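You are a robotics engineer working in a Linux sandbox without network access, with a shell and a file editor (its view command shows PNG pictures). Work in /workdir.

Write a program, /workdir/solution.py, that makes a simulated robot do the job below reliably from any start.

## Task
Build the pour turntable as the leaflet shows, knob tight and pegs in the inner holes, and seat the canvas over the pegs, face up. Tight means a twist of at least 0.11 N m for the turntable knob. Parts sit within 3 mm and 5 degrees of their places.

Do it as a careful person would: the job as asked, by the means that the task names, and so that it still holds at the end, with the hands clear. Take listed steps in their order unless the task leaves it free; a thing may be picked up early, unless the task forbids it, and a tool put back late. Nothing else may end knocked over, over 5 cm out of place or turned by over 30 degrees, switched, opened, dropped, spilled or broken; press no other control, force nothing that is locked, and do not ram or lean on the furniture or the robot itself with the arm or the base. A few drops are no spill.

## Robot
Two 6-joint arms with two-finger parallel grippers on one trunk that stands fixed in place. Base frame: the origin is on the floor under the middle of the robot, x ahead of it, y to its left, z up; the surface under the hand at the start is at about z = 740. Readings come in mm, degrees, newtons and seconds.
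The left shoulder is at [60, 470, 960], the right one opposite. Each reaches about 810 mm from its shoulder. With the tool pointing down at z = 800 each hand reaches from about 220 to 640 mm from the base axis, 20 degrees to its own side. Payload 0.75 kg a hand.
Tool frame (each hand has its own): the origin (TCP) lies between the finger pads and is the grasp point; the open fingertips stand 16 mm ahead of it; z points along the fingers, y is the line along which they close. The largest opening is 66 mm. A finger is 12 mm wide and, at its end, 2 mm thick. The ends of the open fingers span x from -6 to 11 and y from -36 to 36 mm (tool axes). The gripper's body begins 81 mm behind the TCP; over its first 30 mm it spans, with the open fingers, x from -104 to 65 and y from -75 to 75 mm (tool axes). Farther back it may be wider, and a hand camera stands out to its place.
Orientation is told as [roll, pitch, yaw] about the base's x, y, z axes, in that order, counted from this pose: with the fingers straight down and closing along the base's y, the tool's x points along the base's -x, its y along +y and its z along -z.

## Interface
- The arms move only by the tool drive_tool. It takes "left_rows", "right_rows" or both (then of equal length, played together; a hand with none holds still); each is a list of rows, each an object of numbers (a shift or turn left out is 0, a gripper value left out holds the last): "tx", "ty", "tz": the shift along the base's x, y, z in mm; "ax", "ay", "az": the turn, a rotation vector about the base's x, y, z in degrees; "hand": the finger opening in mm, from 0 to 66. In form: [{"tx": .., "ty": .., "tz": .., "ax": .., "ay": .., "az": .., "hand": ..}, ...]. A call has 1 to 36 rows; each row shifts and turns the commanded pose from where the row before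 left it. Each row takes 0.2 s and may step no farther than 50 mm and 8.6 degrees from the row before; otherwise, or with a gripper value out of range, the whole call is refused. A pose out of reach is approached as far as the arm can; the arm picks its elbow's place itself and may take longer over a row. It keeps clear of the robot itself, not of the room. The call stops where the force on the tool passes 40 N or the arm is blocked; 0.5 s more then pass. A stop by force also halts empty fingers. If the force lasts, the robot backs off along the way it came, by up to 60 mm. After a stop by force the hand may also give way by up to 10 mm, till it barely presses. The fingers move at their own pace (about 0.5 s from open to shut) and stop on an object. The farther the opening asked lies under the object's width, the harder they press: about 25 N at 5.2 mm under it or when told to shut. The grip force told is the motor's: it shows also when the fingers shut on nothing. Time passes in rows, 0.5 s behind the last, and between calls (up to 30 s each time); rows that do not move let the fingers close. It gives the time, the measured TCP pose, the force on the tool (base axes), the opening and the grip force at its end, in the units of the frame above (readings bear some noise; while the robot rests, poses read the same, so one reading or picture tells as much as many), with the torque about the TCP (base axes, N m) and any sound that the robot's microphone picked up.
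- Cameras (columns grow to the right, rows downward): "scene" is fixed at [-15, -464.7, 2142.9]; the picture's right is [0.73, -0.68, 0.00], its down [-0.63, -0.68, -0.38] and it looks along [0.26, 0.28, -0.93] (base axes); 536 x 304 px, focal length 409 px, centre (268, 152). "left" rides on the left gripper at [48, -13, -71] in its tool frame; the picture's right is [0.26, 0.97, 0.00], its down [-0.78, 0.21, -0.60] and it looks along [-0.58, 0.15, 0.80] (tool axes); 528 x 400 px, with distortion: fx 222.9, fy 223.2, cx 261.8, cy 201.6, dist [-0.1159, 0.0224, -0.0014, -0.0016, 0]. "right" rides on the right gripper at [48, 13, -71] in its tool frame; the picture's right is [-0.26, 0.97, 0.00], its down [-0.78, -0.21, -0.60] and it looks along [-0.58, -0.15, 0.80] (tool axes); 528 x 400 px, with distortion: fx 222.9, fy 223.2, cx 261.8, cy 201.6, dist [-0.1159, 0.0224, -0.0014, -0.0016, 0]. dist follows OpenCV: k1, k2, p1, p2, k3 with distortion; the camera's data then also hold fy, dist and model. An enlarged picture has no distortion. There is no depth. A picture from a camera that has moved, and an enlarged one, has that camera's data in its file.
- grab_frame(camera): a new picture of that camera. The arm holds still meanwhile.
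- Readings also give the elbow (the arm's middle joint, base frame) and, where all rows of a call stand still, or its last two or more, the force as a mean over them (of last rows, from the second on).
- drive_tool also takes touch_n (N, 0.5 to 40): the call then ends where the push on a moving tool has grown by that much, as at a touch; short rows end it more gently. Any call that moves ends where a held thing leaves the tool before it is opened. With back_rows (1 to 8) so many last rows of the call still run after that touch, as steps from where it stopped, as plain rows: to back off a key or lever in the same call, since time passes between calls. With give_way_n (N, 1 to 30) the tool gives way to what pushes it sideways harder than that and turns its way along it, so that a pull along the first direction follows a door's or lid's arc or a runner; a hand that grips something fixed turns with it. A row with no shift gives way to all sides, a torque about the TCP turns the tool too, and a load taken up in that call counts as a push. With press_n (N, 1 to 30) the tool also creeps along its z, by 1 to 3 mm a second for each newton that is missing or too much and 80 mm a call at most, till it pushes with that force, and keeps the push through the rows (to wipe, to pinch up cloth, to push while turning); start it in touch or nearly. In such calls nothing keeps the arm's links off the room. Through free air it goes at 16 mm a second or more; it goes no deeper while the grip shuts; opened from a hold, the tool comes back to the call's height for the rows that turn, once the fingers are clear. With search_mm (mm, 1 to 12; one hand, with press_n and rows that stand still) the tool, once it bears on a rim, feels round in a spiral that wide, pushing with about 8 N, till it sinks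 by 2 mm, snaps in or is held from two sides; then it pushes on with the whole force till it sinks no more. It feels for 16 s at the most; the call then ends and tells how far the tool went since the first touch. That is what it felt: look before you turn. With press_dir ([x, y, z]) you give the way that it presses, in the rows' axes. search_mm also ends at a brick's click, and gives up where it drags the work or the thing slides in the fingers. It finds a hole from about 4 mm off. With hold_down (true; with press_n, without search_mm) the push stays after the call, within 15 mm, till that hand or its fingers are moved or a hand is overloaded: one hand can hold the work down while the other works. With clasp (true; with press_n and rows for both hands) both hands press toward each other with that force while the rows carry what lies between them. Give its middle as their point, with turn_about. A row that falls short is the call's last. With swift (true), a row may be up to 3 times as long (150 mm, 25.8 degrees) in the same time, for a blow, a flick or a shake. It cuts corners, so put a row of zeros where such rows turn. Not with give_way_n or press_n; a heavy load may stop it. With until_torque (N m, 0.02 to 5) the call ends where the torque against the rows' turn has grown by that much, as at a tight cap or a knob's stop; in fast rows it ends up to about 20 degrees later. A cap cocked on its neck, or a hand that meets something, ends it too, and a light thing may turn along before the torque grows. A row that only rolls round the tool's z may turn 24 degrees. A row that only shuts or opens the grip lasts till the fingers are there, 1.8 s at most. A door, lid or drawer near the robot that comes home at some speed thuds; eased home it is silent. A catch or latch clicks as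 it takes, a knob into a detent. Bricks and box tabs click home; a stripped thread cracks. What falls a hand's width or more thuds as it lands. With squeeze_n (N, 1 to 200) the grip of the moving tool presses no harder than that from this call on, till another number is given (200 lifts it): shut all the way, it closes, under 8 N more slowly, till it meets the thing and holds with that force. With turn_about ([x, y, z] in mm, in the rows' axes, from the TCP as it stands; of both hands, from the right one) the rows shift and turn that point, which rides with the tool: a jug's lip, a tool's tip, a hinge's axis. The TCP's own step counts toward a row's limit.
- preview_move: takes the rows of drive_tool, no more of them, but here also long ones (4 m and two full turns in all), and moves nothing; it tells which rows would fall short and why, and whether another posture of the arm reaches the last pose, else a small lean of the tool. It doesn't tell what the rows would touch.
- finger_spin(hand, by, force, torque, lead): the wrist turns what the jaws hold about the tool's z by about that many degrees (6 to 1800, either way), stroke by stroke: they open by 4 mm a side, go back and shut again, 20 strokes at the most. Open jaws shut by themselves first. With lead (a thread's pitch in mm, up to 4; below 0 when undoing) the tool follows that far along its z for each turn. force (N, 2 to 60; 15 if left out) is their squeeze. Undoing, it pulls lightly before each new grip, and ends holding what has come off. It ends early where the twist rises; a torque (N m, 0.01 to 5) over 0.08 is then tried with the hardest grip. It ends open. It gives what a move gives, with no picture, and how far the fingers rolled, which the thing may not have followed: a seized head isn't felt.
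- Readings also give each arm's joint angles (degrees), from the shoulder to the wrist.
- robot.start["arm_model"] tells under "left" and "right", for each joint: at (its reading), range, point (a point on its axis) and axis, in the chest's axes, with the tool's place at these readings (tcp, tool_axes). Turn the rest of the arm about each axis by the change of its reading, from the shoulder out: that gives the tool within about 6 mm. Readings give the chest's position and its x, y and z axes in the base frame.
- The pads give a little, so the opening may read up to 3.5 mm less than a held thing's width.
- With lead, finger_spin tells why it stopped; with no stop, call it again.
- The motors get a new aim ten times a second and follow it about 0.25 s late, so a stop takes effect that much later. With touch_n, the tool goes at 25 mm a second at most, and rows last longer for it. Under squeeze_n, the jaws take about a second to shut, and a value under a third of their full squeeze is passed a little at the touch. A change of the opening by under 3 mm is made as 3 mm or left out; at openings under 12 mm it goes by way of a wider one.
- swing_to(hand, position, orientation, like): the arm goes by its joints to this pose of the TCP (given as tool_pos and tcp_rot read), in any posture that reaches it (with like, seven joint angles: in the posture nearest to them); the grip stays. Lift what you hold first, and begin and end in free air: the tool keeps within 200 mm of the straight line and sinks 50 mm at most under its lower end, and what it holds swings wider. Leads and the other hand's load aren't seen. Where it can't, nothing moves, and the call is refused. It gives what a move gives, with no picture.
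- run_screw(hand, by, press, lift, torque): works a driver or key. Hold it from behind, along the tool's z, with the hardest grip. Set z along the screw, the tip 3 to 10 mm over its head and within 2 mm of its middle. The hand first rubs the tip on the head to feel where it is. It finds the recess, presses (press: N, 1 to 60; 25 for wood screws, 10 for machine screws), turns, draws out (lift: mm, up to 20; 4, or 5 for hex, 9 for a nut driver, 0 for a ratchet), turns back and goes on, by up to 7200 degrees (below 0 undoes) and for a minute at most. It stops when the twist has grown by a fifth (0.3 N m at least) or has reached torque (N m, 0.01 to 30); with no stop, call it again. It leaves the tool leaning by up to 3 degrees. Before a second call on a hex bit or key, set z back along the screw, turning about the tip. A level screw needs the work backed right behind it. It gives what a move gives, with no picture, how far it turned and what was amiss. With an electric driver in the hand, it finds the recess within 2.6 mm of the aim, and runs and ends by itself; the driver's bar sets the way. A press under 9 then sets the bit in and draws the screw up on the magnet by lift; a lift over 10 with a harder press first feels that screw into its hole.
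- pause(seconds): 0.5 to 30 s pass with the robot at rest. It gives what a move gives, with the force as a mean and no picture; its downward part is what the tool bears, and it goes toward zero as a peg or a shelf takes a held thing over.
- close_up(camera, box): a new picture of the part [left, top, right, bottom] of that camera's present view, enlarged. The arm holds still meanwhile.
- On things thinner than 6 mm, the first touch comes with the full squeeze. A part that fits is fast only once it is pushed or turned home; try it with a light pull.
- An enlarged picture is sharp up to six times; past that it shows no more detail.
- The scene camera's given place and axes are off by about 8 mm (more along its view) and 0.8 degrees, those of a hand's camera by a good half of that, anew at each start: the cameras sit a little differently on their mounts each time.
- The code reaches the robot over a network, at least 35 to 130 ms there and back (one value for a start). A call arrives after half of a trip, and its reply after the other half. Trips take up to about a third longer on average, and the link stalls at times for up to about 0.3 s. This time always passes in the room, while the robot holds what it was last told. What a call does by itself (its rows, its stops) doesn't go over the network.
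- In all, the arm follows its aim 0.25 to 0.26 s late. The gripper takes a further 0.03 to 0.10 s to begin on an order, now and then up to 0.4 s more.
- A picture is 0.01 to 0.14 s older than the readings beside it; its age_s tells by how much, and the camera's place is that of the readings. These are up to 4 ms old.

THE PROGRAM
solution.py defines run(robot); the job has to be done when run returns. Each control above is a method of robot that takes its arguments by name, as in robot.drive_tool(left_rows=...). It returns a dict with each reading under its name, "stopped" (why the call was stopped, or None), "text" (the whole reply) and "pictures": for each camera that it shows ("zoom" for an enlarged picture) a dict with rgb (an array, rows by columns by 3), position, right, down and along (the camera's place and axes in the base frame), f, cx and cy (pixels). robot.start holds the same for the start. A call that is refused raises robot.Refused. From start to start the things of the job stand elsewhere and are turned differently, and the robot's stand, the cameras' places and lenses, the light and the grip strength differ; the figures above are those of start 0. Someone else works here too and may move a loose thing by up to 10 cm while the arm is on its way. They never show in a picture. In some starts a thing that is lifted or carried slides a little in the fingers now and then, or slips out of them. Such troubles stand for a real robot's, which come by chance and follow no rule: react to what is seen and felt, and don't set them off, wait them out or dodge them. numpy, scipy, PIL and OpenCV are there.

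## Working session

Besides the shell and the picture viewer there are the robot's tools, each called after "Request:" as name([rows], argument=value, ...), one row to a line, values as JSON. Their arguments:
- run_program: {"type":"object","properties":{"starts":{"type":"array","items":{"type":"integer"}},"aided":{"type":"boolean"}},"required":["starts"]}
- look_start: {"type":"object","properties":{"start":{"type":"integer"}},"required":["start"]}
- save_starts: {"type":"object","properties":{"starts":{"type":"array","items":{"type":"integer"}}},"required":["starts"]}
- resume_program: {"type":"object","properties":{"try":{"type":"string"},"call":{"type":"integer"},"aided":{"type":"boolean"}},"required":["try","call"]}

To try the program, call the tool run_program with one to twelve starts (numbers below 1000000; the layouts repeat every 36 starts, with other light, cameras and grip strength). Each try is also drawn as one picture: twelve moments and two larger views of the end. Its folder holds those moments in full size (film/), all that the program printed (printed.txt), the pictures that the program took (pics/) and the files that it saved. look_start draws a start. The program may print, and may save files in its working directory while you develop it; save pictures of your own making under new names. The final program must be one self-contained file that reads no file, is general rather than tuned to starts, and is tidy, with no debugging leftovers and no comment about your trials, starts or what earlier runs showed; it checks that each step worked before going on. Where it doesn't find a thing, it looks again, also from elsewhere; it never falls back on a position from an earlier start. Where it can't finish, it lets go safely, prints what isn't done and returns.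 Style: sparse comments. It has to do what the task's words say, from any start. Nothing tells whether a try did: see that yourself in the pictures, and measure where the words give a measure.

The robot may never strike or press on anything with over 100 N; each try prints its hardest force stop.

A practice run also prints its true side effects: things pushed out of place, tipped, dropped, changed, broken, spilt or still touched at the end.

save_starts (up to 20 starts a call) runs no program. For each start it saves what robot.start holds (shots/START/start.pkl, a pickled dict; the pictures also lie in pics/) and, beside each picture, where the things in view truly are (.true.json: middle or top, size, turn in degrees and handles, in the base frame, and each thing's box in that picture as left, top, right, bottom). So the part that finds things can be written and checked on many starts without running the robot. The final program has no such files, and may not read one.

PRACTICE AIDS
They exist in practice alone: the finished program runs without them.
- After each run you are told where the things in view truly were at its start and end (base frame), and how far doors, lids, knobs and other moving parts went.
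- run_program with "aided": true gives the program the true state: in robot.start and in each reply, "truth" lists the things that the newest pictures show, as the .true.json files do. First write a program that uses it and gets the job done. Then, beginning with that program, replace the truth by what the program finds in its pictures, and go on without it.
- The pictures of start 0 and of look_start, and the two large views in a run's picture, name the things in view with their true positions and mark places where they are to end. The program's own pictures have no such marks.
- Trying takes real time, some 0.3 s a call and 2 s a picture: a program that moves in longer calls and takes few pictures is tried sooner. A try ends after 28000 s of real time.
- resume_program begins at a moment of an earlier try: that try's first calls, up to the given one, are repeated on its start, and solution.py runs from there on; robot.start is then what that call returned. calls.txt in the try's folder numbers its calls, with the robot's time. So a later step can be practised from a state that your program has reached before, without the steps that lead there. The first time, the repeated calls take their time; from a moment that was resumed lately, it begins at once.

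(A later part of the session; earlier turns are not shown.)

```bash
cd /workdir && ls && wc -l src/*.py dev/*.py && cat build.sh
```

```text
__pycache__
build.sh
dev
pics
runs
shots
solution.py
src
start0
view
   132 src/a_math.py
   132 src/b_vision.py
   184 src/c_shapes.py
   134 src/d_survey.py
   144 src/e_world.py
   234 src/f_arm.py
   366 src/g_worker.py
   232 src/h_handle.py
   406 src/i_job.py
    30 dev/c1.py
     5 dev/cr.py
    26 dev/e1.py
    33 dev/e2.py
    34 dev/e3.py
    17 dev/e4.py
    25 dev/e5.py
    46 dev/e6.py
    18 dev/e7.py
     8 dev/ed.py
    42 dev/elib.py
     4 dev/f1.py
    27 dev/fitlib.py
   151 dev/hooks.py
     8 dev/j1.py
    13 dev/j2.py
     9 dev/j3.py
    22 dev/k1.py
    15 dev/k2.py
    17 dev/k3.py
    32 dev/kin.py
    27 dev/layout.py
    17 dev/mont.py
    14 dev/off.py
    10 dev/p1.py
    31 dev/rect.py
    16 dev/s1.py
    22 dev/s2.py
    17 dev/s3.py
    11 dev/s4.py
    23 dev/v1.py
    35 dev/v2.py
     9 dev/v3.py
     8 dev/v4.py
    40 dev/v5.py
    40 dev/v6.py
   153 dev/vis.py
    16 dev/x1.py
    20 dev/x2.py
    19 dev/x3.py
    31 dev/x4.py
    19 dev/x5.py
  3124 total
#!/bin/bash
# ./build.sh [dev [experiment.py [state.bin]]]
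cd /workdir
cat src/*.py > solution.py
if [ "$1" = dev ]; then
  cat dev/hooks.py >> solution.py
  [ -n "$2" ] && cat "$2" >> solution.py
  [ -n "$3" ] && echo "_STATE = '$(base64 -w0 $3)'" >> solution.py
fi
python3 -c "import ast;ast.parse(open('solution.py').read())" && wc -l solution.py
```

```bash
cd /workdir && cat src/i_job.py
```

```text
# ---------------------------------------------------------------- the job

# Height of each part's underside on the spindle, and the part that it is lined up with.
STACK = {'bearing': (29, 'base'), 'hub': (40.7, 'base'), 'blue arm': (67.4, 'hub'), 'silver arm': (67.4, 'blue arm'),
         'collar': (79.4, 'base'), 'knob': (101, 'base')}
STROKE = 145 * DEG
# The twist to be read at the knob: twice what counts as tight, and the wrist's friction on top.
TIGHT = 0.27

# The pegs' shoulders over the arms' undersides; the canvas's height on its way; how far the fingers reach under it.
PEG_TOP, CARRY, BITE = 36.0, 140.0, 32.0


def edge_grip(side, roll, pitch=None):
    """The tool's pose, from the canvas, at the middle of an edge: shut and level, or open and pitched down."""
    edge = spin(z=side * DEG) @ shift(x=BITE - 101.5)
    if pitch is None:
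        tips = edge @ pose(facing(0, -90 * DEG), (0, 0, 8.5))
    else:
        tips = edge @ pose(facing(0, (pitch - 90) * DEG), (0, 0, -3 - BITE * np.tan(pitch * DEG))) @ shift(x=-OPEN / 2)
    return tips @ spin(z=roll * DEG) @ shift(x=-PAD, z=-16)


class Job(Handler):
    def prepare(self):
        for arm in self.arms:
            arm.glide([arm.joints(shift(z=max(1020 - arm.pose[2, 3], 0)) @ arm.pose), arm.park], hand=OPEN)
        for arm in self.arms:
            arm.swing(arm.park)
        base, canvas, hub = (self.part[kind] for kind in ('base', 'canvas', 'hub'))
        self.search([base, canvas])
        self.calibrate(self.right, [(base, 240), (base, 220), (base, 240), (base, 200), (base, 240)])
        self.calibrate(self.left, [(canvas, 300), (canvas, 280), (base, 260), (canvas, 280), (base, 240)])
        self.survey()

    def attempt(self, step, *args, tries=6):
        """Repeat a step until it has worked."""
        for left in reversed(range(tries)):
            try:
                return step(*args)
            except (Trouble, self.robot.Refused) as trouble:
                if not left:
                    raise
                print(f'Trying again: {trouble}.')
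                self.recover()

    def recover(self):
        for arm in self.arms:
            if arm.held:
                thing = arm.held
                bodies, spots = self.world.bodies(), self.free_spots(thing, [arm])
                costs = [cost + self.effort(arm, T @ inv(thing.local), bodies, arm.opening, 30, 45) for cost, T in spots]
                self.set_down(arm, spots[np.argmin(costs)][1])

    def look_near(self, arm, T, thing, sigma, focus=None):
        """Measure a part of the turntable from pose T, or from as near to it as the held thing allows."""
        bodies, views = self.world.bodies(), []
        for dx, dy in itertools.product(range(-90, 91, 30), repeat=2):
            q = arm.joints(shift(dx, dy) @ T, 1)
            if arm.strain(q) < np.inf and self.room(arm, arm.tool(q), bodies, 12, load=arm.load) > 10:
                views.append((np.hypot(dx, dy) / 100 + 4 * max(0.55 - self.shows(arm, q, thing, focus), 0), q))
        for _, q in sorted(views, key=lambda view: view[0])[:2]:
            self.go(arm, q=q)
            sight = self.see(arm, thing, sigma, focus=focus)
            if sight:
                level = shift(*sight.pose[:2, 3], thing.pose[2, 3]) @ spin(z=yaw_of(sight.pose))
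                mark = Mark(level, np.r_[sigma[:2], spread(0, 60, 60, 0.6)[2:]])
                self.world.add_view(mark, arm, sight.q, sight.seen, sight.info)
                self.world.adjust()
                self.follow(thing, mark.pose)
                top = apply(mark.pose, (0, 0, thing.shape.high[2]))
                return shift(*top[:2], thing.pose[2, 3]) @ spin(z=yaw_of(mark.pose))
        return None

    def find_turntable(self, arm):
        """Look for the base, and for the way in which what is on it is turned."""
        base = self.part['base']
        thing = next((self.part[kind] for kind in ('blue arm', 'hub') if self.is_on(self.part[kind])), base)
        tried = []
        for attempt in range(4):
            if attempt == 2 or not base.known:
                base.fix(None, None)
                self.search([base])
            if self.go_view(arm, thing, 230, unlike=tried):
                tried.append(arm.want)
                turns = (0,) if thing is base else (0, 13, -13, 26, -26, 39, -39)
                sigma = spread(1, 0.1 if thing is base else 6, 5, 0.6)
                sight = self.see(arm, thing, None, [(thing.pose @ spin(z=a * DEG), sigma) for a in turns], enough=0.6)
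                if sight:
                    return self.follow(thing, sight.pose)
        raise Trouble('the turntable could not be made out')

    def follow(self, thing, T):
        """Take over the place and the turn that were measured on a part of the turntable."""
        base, hub = self.part['base'], self.part['hub']
        if thing is not base:
            hub.local = hub.local @ spin(z=wrap(yaw_of(T) - yaw_of(thing.pose)))
        if thing is base or norm(T[:2, 3] - base.pose[:2, 3]) > 1.5:
            base.rest(shift(*T[:2, 3], TABLE) @ spin(z=yaw_of(base.pose)))
            base.checked = True

    def seats(self, kind):
        """The poses in which a part may sit on the spindle, with their costs."""
        height, support = STACK[kind]
        yaws = {'blue arm': range(0, 360, 90), 'silver arm': (90, 270)}.get(kind, range(0, 360, 15))
        T = shift(*self.part['base'].pose[:2, 3], TABLE + height) @ spin(z=yaw_of(self.part[support].pose))
        return [(0, T @ spin(z=yaw * DEG)) for yaw in yaws]

    def base_spot(self):
        """Where the base should stand so that both arms reach it, and the loose things in its way there."""
        base, shoulders = self.part['base'], [arm.shoulder[:2] for arm in self.arms]
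        loose = [thing for thing in self.world.standing() if thing.kind in LOOSE and thing.mark]
        room = self.free_room([thing for thing in self.world.things if thing in loose or thing is base or thing.holder])
        start = base.pose[:2, 3]
        spots = np.array([start, *itertools.product(range(280, 600, 8), range(-330, 100, 8))])
        way = spots - start
        cost = ((np.maximum(norm(spots - shoulders[1]) - 530, 0) / 22) ** 2 + norm(way) / 100 + (norm(way) > 0)
                + (np.maximum(norm(spots - shoulders[0]) - 650, 0) / 50) ** 2)
        cost += 100 * (room(start + np.linspace(0, 1, 20)[:, None, None] * way).min(0) < min(88, room(start) - 2))
        for kind, wanted in (('canvas', 165), ('leaflet', 135)):
            if self.part[kind].mark:
                P = apply(inv(self.part[kind].pose), np.c_[spots, np.full(len(spots), self.part[kind].pose[2, 3] + 5)])
                cost += (np.maximum(wanted - self.part[kind].shape.solids[0].distance(P), 0) / 20) ** 2
        blocked = []
        for thing in loose:
            P = apply(thing.pose, thing.shape.cloud)[:, None, :2] - start
            along = np.clip((P * way).sum(2) / (norm(way) ** 2 + 1e-9), 0, 1)
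            blocked.append((norm(P - along[..., None] * way).min(0) < np.minimum(95, norm(P).min() - 2)))
            cost += 1.5 * blocked[-1] + 0.5 * (norm(P - way).min(0) < 125)
        k = cost.argmin()
        return spots[k], [thing for thing, hit in zip(loose, blocked) if hit[k]]

    def place_base(self):
        """Slide the base, which is too heavy to lift, to where the knob and the canvas can be put on."""
        base = self.part['base']
        for _ in range(10):
            if not base.checked:
                self.inspect(base)
            start, (spot, blockers) = base.pose[:2, 3], self.base_spot()
            if norm(spot - start) < 12:
                return
            if blockers:
                if not blockers[0].checked:
                    self.inspect(blockers[0])
                self.move_aside(blockers[0], self.arms if blockers[0].kind == 'peg' else [self.right], (start, spot))
                continue
            goals = [(8 * (1 - share), shift(*(spot - start) * share) @ base.pose) for share in (1, 0.7, 0.4)]
            hold = self.plan(base, goals, self.arms, 0, limit=40)
            if hold is None:
                break
            self.take(base, hold)
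            arm = hold.arm
            arm.straight(shift(*(hold.goal[:2, 3] - base.pose[:2, 3])) @ arm.tool(arm.want), 6)
            base.rest(self.resting(base, base.pose))
            self.release(arm, hold.opening, stand_off(base))
        raise Trouble('the base could not be brought within reach')

    def turn_table(self, angle):
        """Turn the cross of arms by the end of one of them."""
        centre, best = self.part['base'].pose[:3, 3], (np.inf,)
        turned = lambda a: shift(*centre) @ spin(z=a) @ shift(*-centre)
        bars = [bar for bar in (self.part['blue arm'], self.part['silver arm']) if self.is_on(bar)]
        bodies = self.world.bodies([thing for thing in self.world.things if thing in bars or thing.holder in bars])
        for bar, end, lean, arm in itertools.product(bars, (0, np.pi), (0, 15, 30), self.arms):
            for flip in (0, np.pi):
                R = facing(yaw_of(bar.pose) + end + flip, lean * np.cos(flip) * DEG)
                T = pinch(R, apply(bar.pose @ spin(z=end), (121, 0, 7)), bar.pose[2, 3])
                cost = max(self.effort(arm, turned(angle * t) @ T, bodies, 44, 50, 0) for t in (0, 0.33, 0.67, 1))
                roll = arm.joints(turned(angle) @ T, 1)[5] - arm.joints(T, 1)[5]
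                best = min(best, (cost + 100 * (abs(roll) > np.pi), arm, T, bar), key=lambda way: way[0])
        if best[0] > 50:
            raise Trouble('the turntable cannot be turned')
        _, arm, T, bar = best
        self.go(arm, T @ shift(z=-55), width=44)
        arm.straight(T, 5)
        arm.fingers(14)
        arm.play([arm.joints(turned(a) @ T) for a in np.linspace(0, angle, int(abs(angle) / (2.5 * DEG)) + 2)[1:]])
        self.release(arm, 44, 55)
        self.part['hub'].local = self.part['hub'].local @ spin(z=angle)
        self.find_turntable(arm)

    @staticmethod
    def is_on(thing):
        return isinstance(thing.holder, Thing)

    def best_turn(self, plan, angles):
        """The Hold that a plan gives, and the turn of the cross that it needs first."""
        hub, best = self.part['hub'], (np.inf, None, 0)
        start = hub.local
        for angle in angles if self.is_on(self.part['blue arm']) else (0,):
            extra = (angle != 0) * 3 + abs(angle) / 90
            if extra + 3 < best[0]:
                hub.local = start if angle == 0 else start @ spin(z=angle * DEG)
                hold = plan()
                if hold and hold.cost + extra < best[0]:
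                    best = (hold.cost + extra, hold, angle * DEG)
        hub.local = start
        return best[1:]

    def fetch(self, thing, goals, arms, rise):
        """Pick a thing up so that it can be put at one of the goals; make room or shift it if there is no such hold."""
        angles = (0, 30, -30, 60, -60, 90, -90) + (135, -135, 180) * (thing.kind == 'peg')
        for _ in range(7):
            if not thing.checked:
                self.inspect(thing)
            hold, angle = self.best_turn(lambda: self.plan(thing, goals(), arms, rise), angles)
            if hold and not angle:
                self.pick(thing, hold)
                return hold
            if hold is None:
                hold, angle = self.best_turn(lambda: next(iter(self.holds(thing, self.arms, True)), None), angles[:3])
            if angle:
                self.turn_table(np.clip(angle, -np.pi / 2, np.pi / 2))
            else:
                self.move_aside(thing, arms)
        raise Trouble(f'there is no way to bring the {thing.kind} to its place')

    def fit_on(self, hold, support, entry, focus=None, enough=3.0):
        """Line the held thing up with a part of the turntable and lower it to its goal, which is returned."""
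        arm, thing, relative = hold.arm, hold.arm.held, inv(support.pose) @ hold.goal
        over = lambda goal: shift(z=entry + 25) @ goal @ inv(thing.local)
        sigma = spread(0.3, 0.1, 1.5, 0.5) if support.kind == 'base' else spread(1, 4, 1.5, 0.5)
        for _ in range(4):
            found = self.look_near(arm, over(support.pose @ relative), support, sigma, focus)
            if found is None:
                self.find_turntable(arm)
                continue
            goal = found @ relative
            self.go(arm, over(goal))
            self.see_held(arm)
            height = self.sink(arm, goal, entry, 5, enough)
            for force in (14, 21, 28) if thing.kind == 'peg' and height < entry else ():
                arm.press(thing.local[:3, 3], force)
                self.check_grip(arm)
                height = thing.pose[2, 3] - goal[2, 3]
                if height < 0.5:
                    break
            arm.ease()
            if height < 3:
                return goal
            arm.straight(over(shift(*(thing.pose - goal)[:2, 3]) @ goal), 5)
            self.see_held(arm)
        raise Trouble(f'the {thing.kind} does not go into its place')

    def stack(self, kind):
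        thing, base, (seat, support) = self.part[kind], self.part['base'], STACK[kind]
        if not base.checked:
            self.inspect(base)
        hold = self.fetch(thing, lambda: self.seats(kind), [self.right], TIP_TOP - seat + 25)
        goal = self.fit_on(hold, self.part[support], TIP_TOP - seat)
        holder = self.part['hub'] if 'arm' in kind else base
        thing.fix(holder, inv(holder.pose) @ shift(*base.pose[:2, 3], goal[2, 3]) @ spin(z=yaw_of(goal)))
        self.release(hold.arm, hold.opening, TIP_TOP - seat + 20)

    def start_knob(self):
        """Set the knob on the spindle and give it most of a turn."""
        knob, base, arm = self.part['knob'], self.part['base'], self.right
        hold = self.fetch(knob, lambda: self.seats('knob'), [arm], 35)
        goal = min((T for _, T in self.seats('knob')), key=lambda T: abs(arm.joints(T @ inv(knob.local), 1)[5] + 135 * DEG))
        goal = self.fit_on(hold._replace(goal=goal), base, 0)
        start = arm.tool(arm.want) @ knob.local
        arm.play([arm.joints(shift(z=-a / 360) @ start @ spin(z=-a * DEG) @ inv(knob.local)) for a in range(8, 273, 8)], level=True)
        knob.fix(base, shift(z=goal[2, 3] - TABLE))
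        arm.held = None
        arm.fingers(46)

    def twist(self, arm):
        """Turn the gripped knob through one stroke, in small steps once it resists. True if it is tight."""
        while not arm.roll(STROKE, until_torque=0.12):
            if 'torque' not in arm.stopped:
                raise Trouble(f'the hand was stopped at the knob: {arm.stopped}')
            slack = 0
            while slack < 8 and arm.want[5] < HIGH[5]:
                arm.roll(arm.want[5] + 1.5 * DEG)
                if arm.torque[2] > TIGHT:
                    return True
                slack += arm.torque[2] < 0.14
            if arm.want[5] > STROKE - 10 * DEG:
                break
        return False

    def tighten(self):
        knob, base, arm = self.part['knob'], self.part['base'], self.right
        if not self.is_on(knob):
            self.start_knob()
        over = lambda: pose(facing(yaw_of(arm.pose) + np.pi), knob.pose[:3, 3] + 14 * UP)
        if norm(arm.pose[:3, 3] - over()[:3, 3]) > 20:
            self.go(arm, q=np.r_[arm.joints(shift(z=40) @ over(), 1)[:5], -STROKE], width=46)
        for _ in range(12):
            arm.roll(-STROKE)
            sight = self.see(arm, knob, spread(0.7, 0.1, 1.5, 1.5))
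            if sight is None or tilt_of(sight.pose) > 4 * DEG:
                self.release(arm, 50, 50)
                knob.fix(None, None)
                raise Trouble('the knob has not taken the thread')
            self.follow(base, sight.pose)
            knob.local = shift(z=sight.pose[2, 3] - TABLE)
            arm.creep(over(), PINCH * UP)
            arm.settle(over(), PINCH * UP)
            tight = 29 < arm.fingers(0) < 36 and self.twist(arm)
            arm.fingers(46)
            if tight:
                self.release(arm, 46, 50)
                if knob.local[2, 3] > 97:
                    raise Trouble('the knob jams before it is down on the collar')
                return self.find_turntable(arm)
        raise Trouble('the knob does not get tight')

    def free_holes(self):
        holes = [(self.part[kind], x) for kind in ('blue arm', 'silver arm') for x in (-INNER_HOLE, INNER_HOLE)]
        return [(bar, x) for bar, x in holes if not any(peg.holder is bar and peg.local[0, 3] * x > 0 for peg in self.pegs)]

    def set_peg(self, peg):
        goals = lambda: [(0, bar.pose @ shift(x, 0, 12 - STEM) @ spin(z=yaw * DEG))
                         for bar, x in self.free_holes() for yaw in range(0, 360, 20)]
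        hold = self.fetch(peg, goals, self.arms, 35)
        bar, x = min(self.free_holes(), key=lambda hole: norm(apply(hole[0].pose, (hole[1], 0, 0)) - hold.goal[:3, 3]))
        focus = np.vstack([circle(4.5, 12, 8, x)[0], [(x + dx, y, 12) for dx in (-30, 30) for y in (-10, 10)]])
        self.fit_on(hold, bar, STEM, focus, 6)
        peg.fix(bar, shift(x, 0, 12 - STEM))
        self.release(hold.arm, hold.opening, 50)
        self.see(hold.arm, peg, spread(2, 0.1, 1.5, 2))

    def canvas_plan(self):
        """The best Hold for carrying the canvas level from where it is onto the pegs."""
        canvas, arm, best = self.part['canvas'], self.left, Hold(25, *[None] * 5)
        bodies = self.world.bodies([canvas])
        for side, roll, pitch in itertools.product(range(0, 360, 90), (-90, 90), (14, 20)):
            tool = canvas.pose @ edge_grip(side, roll, pitch)
            cost = self.effort(arm, tool, bodies, OPEN, 70, 0) + (pitch - 14) / 4 + (tool[2, 1] * arm.side > 0)
            for quarter in range(4) if cost < best.cost else ():
                goal = self.part['blue arm'].pose @ shift(z=PEG_TOP) @ spin(z=(45 + 90 * quarter) * DEG)
                start, end = (shift(z=TABLE + CARRY - T[2, 3]) @ T @ edge_grip(side, roll) for T in (canvas.pose, goal))
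                way = [start @ step(gap(start, end) * t) for t in np.linspace(0, 1, 9)]
                joints = np.array([arm.joints(T, 1) for T in [tool] + way])
                total = cost + max(map(arm.strain, joints)) + self.effort(arm, goal @ edge_grip(side, roll), bodies, 40, 55, 0)
                load = (canvas.shape, inv(edge_grip(side, roll)))
                if (total < best.cost and np.abs(np.diff(joints, axis=0)).max() < 50 * DEG
                        and min(self.room(arm, T, bodies, 20, 17, load) for T in way) > 10):
                    best = Hold(total, arm, tool, 17, OPEN, goal)
                    self.canvas_grip = edge_grip(side, roll)
        return best if best.arm else None

    def watch_canvas(self):
        canvas = self.part['canvas']
        for slack in (1, 3):
            if sight := self.see(self.right, canvas, spread(2, 2, 3, 4) * slack):
                canvas.local = inv(self.left.pose) @ sight.pose
                return
        raise Trouble('the canvas cannot be made out in the fingers')

    def seat_canvas(self):
        canvas, arm, bars = self.part['canvas'], self.left, [self.part['blue arm'], self.part['silver arm']]
        self.inspect(canvas)
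        self.place_battens()
        self.part['battens'].checked = True
        hold, angle = self.best_turn(self.canvas_plan, (0, 15, -15, 30, -30, 45))
        if hold is None:
            raise Trouble('there is no way to carry the canvas')
        if angle:
            self.turn_table(angle)
        hold = self.canvas_plan()
        self.go_view(self.right, bars[0], 290, slant=10)
        self.right.stays = True
        seen = [self.see(self.right, bar, spread(1, 3, 1.5, 0.6)).pose for bar in bars]
        yaw = yaw_of(hold.goal) + np.mean([wrap(yaw_of(T) - yaw_of(hold.goal) - np.pi / 4, np.pi / 2) for T in seen])
        goal = shift(*np.mean([apply(T, (0, 0, PEG_TOP)) for T in seen], axis=0)) @ spin(z=yaw)
        _log('goal', goal[:3, 3], yaw / DEG, tr('blue arm', 'silver arm', 'peg')); _save(self)
        relative = inv(canvas.pose) @ hold.tool
        for back in (110, 60):
            self.go(arm, canvas.pose @ relative @ shift(z=-back), width=OPEN)
            if sight := self.see(arm, canvas, spread(1, 1, 2, 2)):
                self.learn(arm, canvas, sight)
        T = canvas.pose @ relative
        arm.creep(T, PINCH, T[:3, 2], pace=4); shot(arm, 'in', None, 90)
        _log(arm.fingers(0), arm.force, tr('canvas')); shot(arm, 'shut', None, 90)
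        canvas.fix(arm, inv(self.canvas_grip))
        arm.held, arm.grip = canvas, arm.width - 3
        level = shift(*canvas.pose[:2, 3], TABLE + CARRY) @ spin(z=yaw_of(canvas.pose))
        arm.straight(level @ self.canvas_grip, 5); shot(arm, 'lifted', None, 90); _log(arm.width, arm.force, tr('canvas'), canvas.pose[:3, 3]); _save(self)
        self.check_grip(arm)
        arm.straight(shift(z=TABLE + CARRY - goal[2, 3]) @ goal @ inv(canvas.local))
        point = canvas.local[:3, 3]
        for height in (22, 13):
            self.watch_canvas()
            arm.creep(shift(z=height) @ goal @ inv(canvas.local), point, pace=2)
        self.watch_canvas(); _log('off', gap(goal, canvas.pose) * (57.3, 57.3, 57.3, 1, 1, 1)); shot(arm, 'over', None, 90); _save(self)
        arm.creep(shift(z=-2) @ goal @ inv(canvas.local), point, guided=9, pace=2)
        self.watch_canvas(); _log('off', gap(goal, canvas.pose) * (57.3, 57.3, 57.3, 1, 1, 1)); shot(arm, 'down', None, 90)
        canvas.fix(bars[0], inv(bars[0].pose) @ goal)
        self.release(arm, 36, 60)
        sight = self.see(self.right, canvas, spread(2, 2, 3, 4)); _log('off', gap(goal, sight.pose) * (57.3, 57.3, 57.3, 1, 1, 1)); shot(arm, 'end', None, 90)


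def run(robot):
    job = Job(robot)
    job.prepare()
    job.attempt(job.place_base)
    for kind in list(STACK)[:5]:
        job.attempt(job.stack, kind, tries=3)
    job.attempt(job.tighten, tries=3)
    for peg in sorted(job.pegs, key=lambda peg: -peg.pose[1, 3]):
        job.attempt(job.set_peg, peg, tries=3)
    job.attempt(job.seat_canvas, tries=1)
```

```bash
cd /workdir && cat src/a_math.py src/c_shapes.py src/e_world.py
```

```text
"""Build the pour turntable and seat the canvas on its pegs.

Lengths are in mm and angles in radians. Poses are 4x4 matrices; a part's origin is the middle of its underside.
"""
import collections
import functools
import itertools

import cv2
import numpy as np
from scipy.spatial import ConvexHull
from scipy.spatial.transform import Rotation

TABLE = 740.0
DEG = np.pi / 180
UP = np.array([0.0, 0.0, 1.0])


class Trouble(Exception):
    """A step did not work out."""


# ---------------------------------------------------------------- poses

def turn(v):
    return cv2.Rodrigues(np.asarray(v, float))[0]


def rotvec(R):
    return Rotation.from_matrix(R).as_rotvec()


def pose(R=np.eye(3), p=(0, 0, 0)):
    T = np.eye(4)
    T[:3, :3], T[:3, 3] = R, p
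    return T


def shift(x=0.0, y=0.0, z=0.0):
    return pose(p=(x, y, z))


def spin(x=0.0, y=0.0, z=0.0):
    return pose(turn((x, y, z)))


def step(x):
    return pose(turn(x[:3]), x[3:])


def gap(A, B):
    """The step that leads from pose A to pose B."""
    D = inv(A) @ B
    return np.r_[rotvec(D[:3, :3]), D[:3, 3]]


def inv(T):
    return pose(T[:3, :3].T, -T[:3, :3].T @ T[:3, 3])


def apply(T, P):
    return np.asarray(P, float) @ T[:3, :3].T + T[:3, 3]


def axes_pose(right, down, along, p):
    U, _, V = np.linalg.svd(np.array([right, down, along], float).T)
    return pose(U @ V, p)


def yaw_of(T):
    return np.arctan2(T[1, 0], T[0, 0])


def tilt_of(T):
    return np.arccos(np.clip(T[2, 2], -1, 1))


def wrap(a, period=2 * np.pi):
    return (a + period / 2) % period - period / 2


def norm(v):
    return np.linalg.norm(v, axis=-1)


def unit(v):
    return v / (norm(v)[..., None] + 1e-12)


# ---------------------------------------------------------------- kinematics

UPPER, FORE, HAND, CRANK = np.hypot(60, 300), 300.0, 200.0, np.arctan2(60, 300)
FLANGE = np.array([[0, 0, 1], [0, 1, 0], [-1, 0, 0.0]])
LOW = np.array([-120, -60, 34, -165, -98, -166]) * DEG
HIGH = np.array([120, 64, 160, 165, 120, 166]) * DEG


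def forward(shoulder, q):
    """The tool's pose, and each joint's axis and place."""
    R1 = turn((0, 0, q[0]))
    R2 = R1 @ turn((0, q[1], 0))
    R3 = R2 @ turn((0, q[2] - np.pi / 2, 0))
    R4 = R3 @ turn((q[3], 0, 0))
    R5 = R4 @ turn((0, q[4], 0))
    elbow = shoulder + R2 @ (60, 0, 300)
    wrist = elbow + FORE * R3[:, 0]
    axes = np.array([UP, R1[:, 1], R1[:, 1], R3[:, 0], R4[:, 1], R5[:, 0]])
    places = np.array([shoulder, shoulder, elbow, wrist, wrist, wrist])
    return pose(R5 @ turn((q[5], 0, 0)) @ FLANGE, wrist + HAND * R5[:, 0]), axes, places


def inverse(shoulder, T, bend=1):
    """Joint angles for a tool pose, with the wrist bent down (1) or up (-1); the nearest ones if it is too far."""
    w = T[:3, 3] - HAND * T[:3, 2] - shoulder
    d = np.clip(norm(w), 50, UPPER + FORE - 1e-6)
    q0 = np.arctan2(w[1], w[0])
    q1 = np.arctan2(norm(w[:2]), w[2]) - np.arccos((UPPER ** 2 + d ** 2 - FORE ** 2) / (2 * UPPER * d)) - CRANK
    q2 = np.pi - np.arccos((UPPER ** 2 + FORE ** 2 - d ** 2) / (2 * UPPER * FORE)) + CRANK
    M = (turn((0, 0, q0)) @ turn((0, q1 + q2 - np.pi / 2, 0))).T @ T[:3, :3] @ FLANGE.T
    return np.array([q0, q1, q2, np.arctan2(bend * M[1, 0], -bend * M[2, 0]),
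                     bend * np.arccos(np.clip(M[0, 0], -1, 1)), np.arctan2(bend * M[0, 1], bend * M[0, 2])])


def weight_torques(T, axes, places):
    """What the arm's own weight asks of each joint, in N m."""
    shoulder, elbow, wrist = places[1:4]
    links = ((0.3 * shoulder + 0.7 * elbow, 8, 2), ((elbow + wrist) / 2, 7, 3), (apply(T, (-20, 0, -120)), 8, 6))
    out = np.zeros(6)
    for middle, weight, n in links:
        r = middle - places[:n]
        out[:n] += weight / 1000 * (axes[:n, 1] * r[:, 0] - axes[:n, 0] * r[:, 1])
    return out


# ---------------------------------------------------------------- shapes

class Solid:
    """A convex body."""

    def __init__(self, corners):
        self.corners = np.array(corners, float)
        planes = np.unique(ConvexHull(self.corners).equations.round(5), axis=0)
        self.normals, self.offsets = planes[:, :3].T, planes[:, 3]

    def distance(self, P):
        return (P @ self.normals + self.offsets).max(-1)

    def blocks(self, eye, P, grow):
        a, b = eye @ self.normals + self.offsets - grow, P @ self.normals + self.offsets - grow
        t = a / np.where(np.abs(a - b) < 1e-9, 1e-9, a - b)
        enter = np.where(a > 0, np.where(b < 0, t, 2), 0).max(1)
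        return enter < np.where((a <= 0) & (b > 0), t, 1).min(1)


def circle(r, z, n, x=0.0, y=0.0):
    a = np.arange(n) * 2 * np.pi / n
    return np.c_[x + r * np.cos(a), y + r * np.sin(a), z + 0 * a], np.c_[-np.sin(a), np.cos(a), 0 * a]


def line(a, b, n):
    a, b = np.array(a, float), np.array(b, float)
    return a + (np.arange(n)[:, None] + 0.5) / n * (b - a), np.tile(unit(b - a), (n, 1))


def drum(r, z0, z1, top=None):
    n = 40 if r > 20 else 20
    return Solid(np.r_[circle(r, z0, n)[0], circle(top or r, z1, n)[0]])


def block(x, y, z):
    return Solid(list(itertools.product(x, y, z)))


class Shape:
    """Solids, and edges: rings (r, z, points, fillet[, x, y]), flanks (r, z0, z1, points), lines (a, b, points)."""

    def __init__(self, solids, rings=(), flanks=(), lines=()):
        self.solids, self.flanks = solids, flanks
        edges = [circle(*ring[:3], *ring[4:]) for ring in rings] + [line(*ends) for ends in lines]
        edges = edges or [(solid.corners, solid.corners) for solid in solids]
        self.P, self.D = (np.vstack(part) for part in zip(*edges))
        self.fillet = np.zeros(len(self.P))
        fillets = [ring[3] for ring in rings for _ in range(ring[2])]
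        self.fillet[:len(fillets)] = fillets
        self.cloud = np.vstack([self.P[::3]] + [solid.corners for solid in solids])
        self.radius, self.low, self.high = norm(self.cloud).max(), self.cloud.min(0), self.cloud.max(0)

    def hides(self, eye, P, grow):
        hidden = np.zeros(len(P), bool)
        for solid in self.solids:
            hidden |= solid.blocks(eye, P, grow)
        return hidden

    def edges_from(self, eye):
        """All edge points and their directions, and which of them show."""
        side = unit(np.cross(self.D, self.P - eye))
        facing = (side * (unit(self.P * (1, 1, 0)) + np.sign(self.fillet)[:, None] * UP)).sum(1)
        edges = [(self.P + (np.abs(self.fillet) * np.sign(facing))[:, None] * side, self.D)]
        shows = [(self.fillet == 0) | (np.abs(facing) > 0.95)]
        distance, bearing = norm(eye[:2]), np.arctan2(eye[1], eye[0])
        for (r, z0, z1, n), way in itertools.product(self.flanks, (-1, 1)):
            a = bearing + way * np.arccos(min(r / distance, 1))
            edges.append(line((r * np.cos(a), r * np.sin(a), z0), (r * np.cos(a), r * np.sin(a), z1), n))
            shows.append(np.full(n, distance > 1.5 * r))
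        P, D = (np.vstack(part) for part in zip(*edges))
        return P, D, np.concatenate(shows) & ~self.hides(eye, P, -0.25)

    def seen_from(self, eye):
        P, D, shows = self.edges_from(eye)
        return P[shows], D[shows]


def outline_of(corners, z, n):
    return [((*corners[i - 1], z), (*corners[i], z), n) for i in range(len(corners))]


SIGNS = ((1, 1), (1, -1), (-1, -1), (-1, 1))
TIP_TOP, INNER_HOLE, STEM, CANVAS_REST = 100.0, 92.8, 10.4, 45.0


def base_shape():
    return Shape([drum(79, 1, 18.8), drum(15, 10, 28.9), drum(5, 20, 91), drum(4, 88, 99)],
                 rings=[(77, 16.7, 120, 3), (77, 4.7, 60, -3), (15, 28.9, 30, 0), (3, TIP_TOP, 16, 0), (5, 91, 16, 0)],
                 flanks=[(5, 30, 88, 18), (80, 5, 16, 2)])


def ring_shape(r, bore):
    return Shape([drum(r, 0, 12)], [(r, 12, 60, 0), (r, 0, 60, 0), (bore, 12, 30, 0)], [(r, 1, 11, 6)])


def hub_shape(boss=27.0, flange=9.0, top=27.0, bore=5.4, near=11.3, far=18.5):
    lugs = [[(s * near, t * near), (s * far, t * near), (s * far, t * far), (s * near, t * far)] for s, t in SIGNS]
    return Shape([drum(55, 1, flange), drum(boss, 0, top)]
                 + [block((s * near, s * far), (t * near, t * far), (20, 33)) for s, t in SIGNS],
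                 rings=[(55, flange, 80, 0), (55, 1, 50, 0), (boss, top, 50, 0), (bore, top, 20, 0)],
                 flanks=[(boss, 12, 24, 4)], lines=[edge for lug in lugs for edge in outline_of(lug, 33, 4)])


def bar_shape(notch_up, notch=10.5, bore=6.0, hole=4.5, inner=INNER_HOLE, outer=118.2):
    top = 6 if notch_up else 12
    lines = []
    for s, t in SIGNS:
        lines += [((s * notch, t * 10, z), (s * 130, t * 10, z), n) for z, n in ((12, 30), (0, 12))]
    for s in (-1, 1):
        lines += [((s * 130, -10, 12), (s * 130, 10, 12), 8), ((-notch, s * 10, top), (notch, s * 10, top), 6)]
        lines += [((s * notch, -10, 12), (s * notch, 10, 12), 8)] * notch_up
    solids = [block((s * notch, s * 130), (-10, 10), (0, 12)) for s in (-1, 1)]
    return Shape(solids + [block((-12, 12), (-10, 10), (top - 6, top))], lines=lines,
                 rings=[(bore, top, 24, 0)] + [(hole, 12, 20, 0, x, 0) for x in (-outer, -inner, inner, outer)])


def peg_shape(r=11.5, low=STEM, high=34.4, pin=40.9, thin=4.0, stem=4.0):
    return Shape([drum(r, low, high - 0.5), drum(thin, 0, pin), drum(thin, pin, 44, 0.5)],
                 rings=[(r - 0.8, high - 0.8, 50, 0.8), (r, low, 50, 0), (thin, pin, 14, 0), (thin, high, 14, 0),
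                        (stem, 1, 12, 0)],
                 flanks=[(r, 13, 31, 12), (thin, 35, 40, 3), (stem, 2, 9, 4)])


def canvas_shape(half=101.5, low=0.0, high=17.0):
    square = [(s * half, t * half) for s, t in SIGNS]
    return Shape([block((-half, half), (-half, half), (0, 17))],
                 lines=outline_of(square, high, 50) + outline_of(square, low, 25))


SHAPES = {
    'base': base_shape(),
    'bearing': ring_shape(17, 5.5),
    'hub': hub_shape(),
    'blue arm': bar_shape(True),
    'silver arm': bar_shape(False),
    'collar': ring_shape(13, 5.45),
    'knob': Shape([drum(17, 1.3, 12.5), drum(16, 12.5, 14, 15.7)],
                  [(15.7, 14, 60, 0), (17.05, 12.5, 60, 0.002), (17.05, 1.3, 60, 0)], [(17.05, 2, 11, 6)]),
    'peg': peg_shape(),
    'canvas': canvas_shape(),
    'battens': Shape([block((-110, 110), (s * 41, s * 59), (0, 45)) for s in (-1, 1)]),
    'rack': Shape([block((-100, 100), (-16, 16), (0, 15))]),
    'leaflet': Shape([Solid([(x, y, z) for y in (-215, 215) for x, z in ((-3, 0), (200, 0), (180, 270), (200, 270))])]),
    'platform': Shape([block((-300, 160), (-650, 650), (0, 105))]),
}

PAD = 4.5
# Along a finger: z, x from, x to, thickness.
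FINGER = ((16, -0.5, 9.5, 2), (0, -6, 13, 7), (-20, -13, 17, 13), (-40, -20, 23, 21), (-76, -29, 29, 23))


def finger_edges(width):
    lines = []
    for s in (-1, 1):
        y = width / 2 + 0.2
        lines += [((0.6, s * y, 16), (8.4, s * y, 16), 8),
                  ((-1.09, s * (y + 0.19), 14), (-10.75, s * (y + 2.82), -14), 16),
                  ((9.8, s * (y + 2.14), 14), (14.4, s * (y + 12.33), -9), 16)]
    return Shape([], lines=lines)


@functools.lru_cache(None)
def finger_shape(width):
    return Shape([Solid([(x, s * (width / 2 + y), z) for z, x0, x1, thick in FINGER[i:i + 2]
                         for x in (x0, x1) for y in (0, thick)]) for s in (-1, 1) for i in range(4)])


@functools.lru_cache(None)
def hand_points(side, width):
    """Points on a hand's surface in its tool frame, and the extra room that each needs."""
    points = []
    for z, s in itertools.product((16, 11, 5, -2, -10, -20, -30, -42, -54, -66), (-1, 1)):
        x0, x1, thick = (np.interp(-z, [-row[0] for row in FINGER], [row[k] for row in FINGER]) for k in (1, 2, 3))
        points += [(x, s * (width / 2 + y), z, max(-z / 20, 0))
                   for x in np.linspace(x0, x1, 3 if z > -25 else 5) for y in (0, thick)]
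    for x, y, z in (((-32, 32), (-75, 75), (-78, -105)), ((-107, -50), (-25, 25), (-95, -142)),
                    ((40, 65), (-side * 27, side), (-62, -92)), ((-32, 32), (-32, 32), (-140, -235))):
        grid = [np.linspace(a, b, int(abs(b - a) / 18) + 2) for a, b in (x, y, z)]
        points += [(*p, 5) for p in itertools.product(*grid) if p[0] in x or p[1] in y or p[2] == z[0]]
    points = np.array(points)
    return points[:, :3], points[:, 3]


# ---------------------------------------------------------------- what is known of the room

def spread(tilt, yaw, across, height):
    """Standard deviations about and along the room's axes, from degrees and mm."""
    return np.array([tilt * DEG, tilt * DEG, yaw * DEG, across, across, height])


def turned_cov(R, sigma):
    """Covariance, in the axes R, of standard deviations that are given in the outer axes."""
    A = np.kron(np.eye(2), R.T)
    return A @ np.diag(np.square(sigma)) @ A.T


class Mark:
    """A thing's pose on the table for as long as it stays put, with every view of it."""

    def __init__(self, T, sigma):
        self.pose, self.first, self.cov = T, T, turned_cov(T[:3, :3], sigma)
        self.prior = np.linalg.inv(self.cov)
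        self.views = []


class Thing:
    def __init__(self, kind):
        self.kind, self.shape = kind, SHAPES[kind]
        self.mark = self.holder = self.local = None
        self.checked = False

    @property
    def known(self):
        return self.holder.known if isinstance(self.holder, Thing) else bool(self.mark or self.holder)

    @property
    def pose(self):
        return self.mark.pose if self.holder is None else self.holder.pose @ self.local

    @property
    def middle(self):
        return apply(self.pose, (0, 0, min(self.shape.high[2] / 2, 35)))

    def rest(self, T, sigma=spread(0.2, 60, 60, 0.4)):
        self.mark, self.holder, self.checked = Mark(T, sigma), None, False

    def fix(self, holder, local):
        self.mark, self.holder, self.local = None, holder, local


class SceneCamera:
    name, sigma = 'scene', np.array([0.8 * DEG] * 3 + [8, 8, 14])

    def __init__(self, data):
        self.told = axes_pose(data['right'], data['down'], data['along'], data['position'])
        self.errors = np.zeros(6)

    def camera(self, q=None):
        return self.told @ step(self.errors)

    def twists(self, q):
        return frame_twists(self.camera())


def frame_twists(T):
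    """The turn, and the shift at the room's origin, for each of a frame's six ways to move."""
    R = T[:3, :3].T
    return np.block([[R, np.cross(T[:3, 3], R)], [0 * R, R]])


class World:
    """The things' poses, and the errors of the arms and cameras, fitted to all views together."""

    def __init__(self, eyes):
        self.eyes, self.things, self.marks, self.finger_views = eyes, [], [], []
        ends = np.cumsum([len(eye.sigma) for eye in eyes])
        self.columns = {eye: np.arange(end - len(eye.sigma), end) for eye, end in zip(eyes, ends)}
        self.sigma = np.concatenate([eye.sigma for eye in eyes])
        self.cov = np.diag(self.sigma ** 2)

    @staticmethod
    def slopes(eye, q, T):
        """How a pose T, as the eye sees it, changes with the eye's errors."""
        twists, R = eye.twists(q), T[:3, :3]
        return -np.c_[twists[:, :3] @ R, (np.cross(twists[:, :3], T[:3, 3]) + twists[:, 3:]) @ R].T

    def doubt(self, eye, q, T):
        J, k = self.slopes(eye, q, T), self.columns[eye]
        return J @ self.cov[np.ix_(k, k)] @ J.T

    def add_view(self, mark, eye, q, seen, info):
        if mark not in self.marks:
            self.marks.append(mark)
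        mark.views.append((eye, q, seen, info))

    def adjust(self, rounds=3):
        n = len(self.sigma)
        for _ in range(rounds):
            H, g = np.zeros((n + 6 * len(self.marks),) * 2), np.zeros(n + 6 * len(self.marks))

            def add(k, J, miss, info):
                info = info / (1 + miss @ info @ miss / 25)
                H[np.ix_(k, k)] += J.T @ info @ J
                g[k] += J.T @ info @ miss

            H[:n, :n] = np.diag(self.sigma ** -2)
            g[:n] = np.concatenate([eye.errors for eye in self.eyes]) / self.sigma ** 2
            for arm, seen, info in self.finger_views:
                T = arm.pose
                add(self.columns[arm][-6:], self.slopes(arm, arm.q, T)[:, -6:], gap(seen, inv(arm.camera()) @ T), info)
            for i, mark in enumerate(self.marks):
                k = n + 6 * i + np.arange(6)
                H[np.ix_(k, k)] += mark.prior
                g[k] += mark.prior @ gap(mark.first, mark.pose)
                for eye, q, seen, info in mark.views:
                    add(np.r_[self.columns[eye], k], np.c_[self.slopes(eye, q, mark.pose), np.eye(6)],
                        gap(seen, inv(eye.camera(q)) @ mark.pose), info)
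            cov = np.linalg.inv(H)
            x = -cov @ g
            for eye in self.eyes:
                eye.errors = eye.errors + x[self.columns[eye]]
            for i, mark in enumerate(self.marks):
                k = slice(n + 6 * i, n + 6 * i + 6)
                mark.pose, mark.cov = mark.pose @ step(x[k]), cov[k, k]
        self.cov = cov[:n, :n]

    def standing(self, skip=()):
        return [thing for thing in self.things if thing.known and thing not in skip and not isinstance(thing.holder, Arm)]

    def bodies(self, skip=()):
        """What stands in the room, ready for clearances()."""
        return [(inv(thing.pose), thing.pose[:3, 3], thing.shape) for thing in self.standing(skip)]


def clearances(bodies, points, room, far):
    """The distance from the points to each body that is nearer than far."""
    found = [far]
    low, high = points.min(0), points.max(0)
    for into, origin, shape in bodies:
        if norm(origin - np.clip(origin, low, high)) < shape.radius + far + 5:
            P = apply(into, points)
            near = ((P > shape.low - far - 5) & (P < shape.high + far + 5)).all(1)
            if near.any():
                found.append(min((solid.distance(P[near]) - room[near]).min() for solid in shape.solids))
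    return np.minimum(found, far)
```

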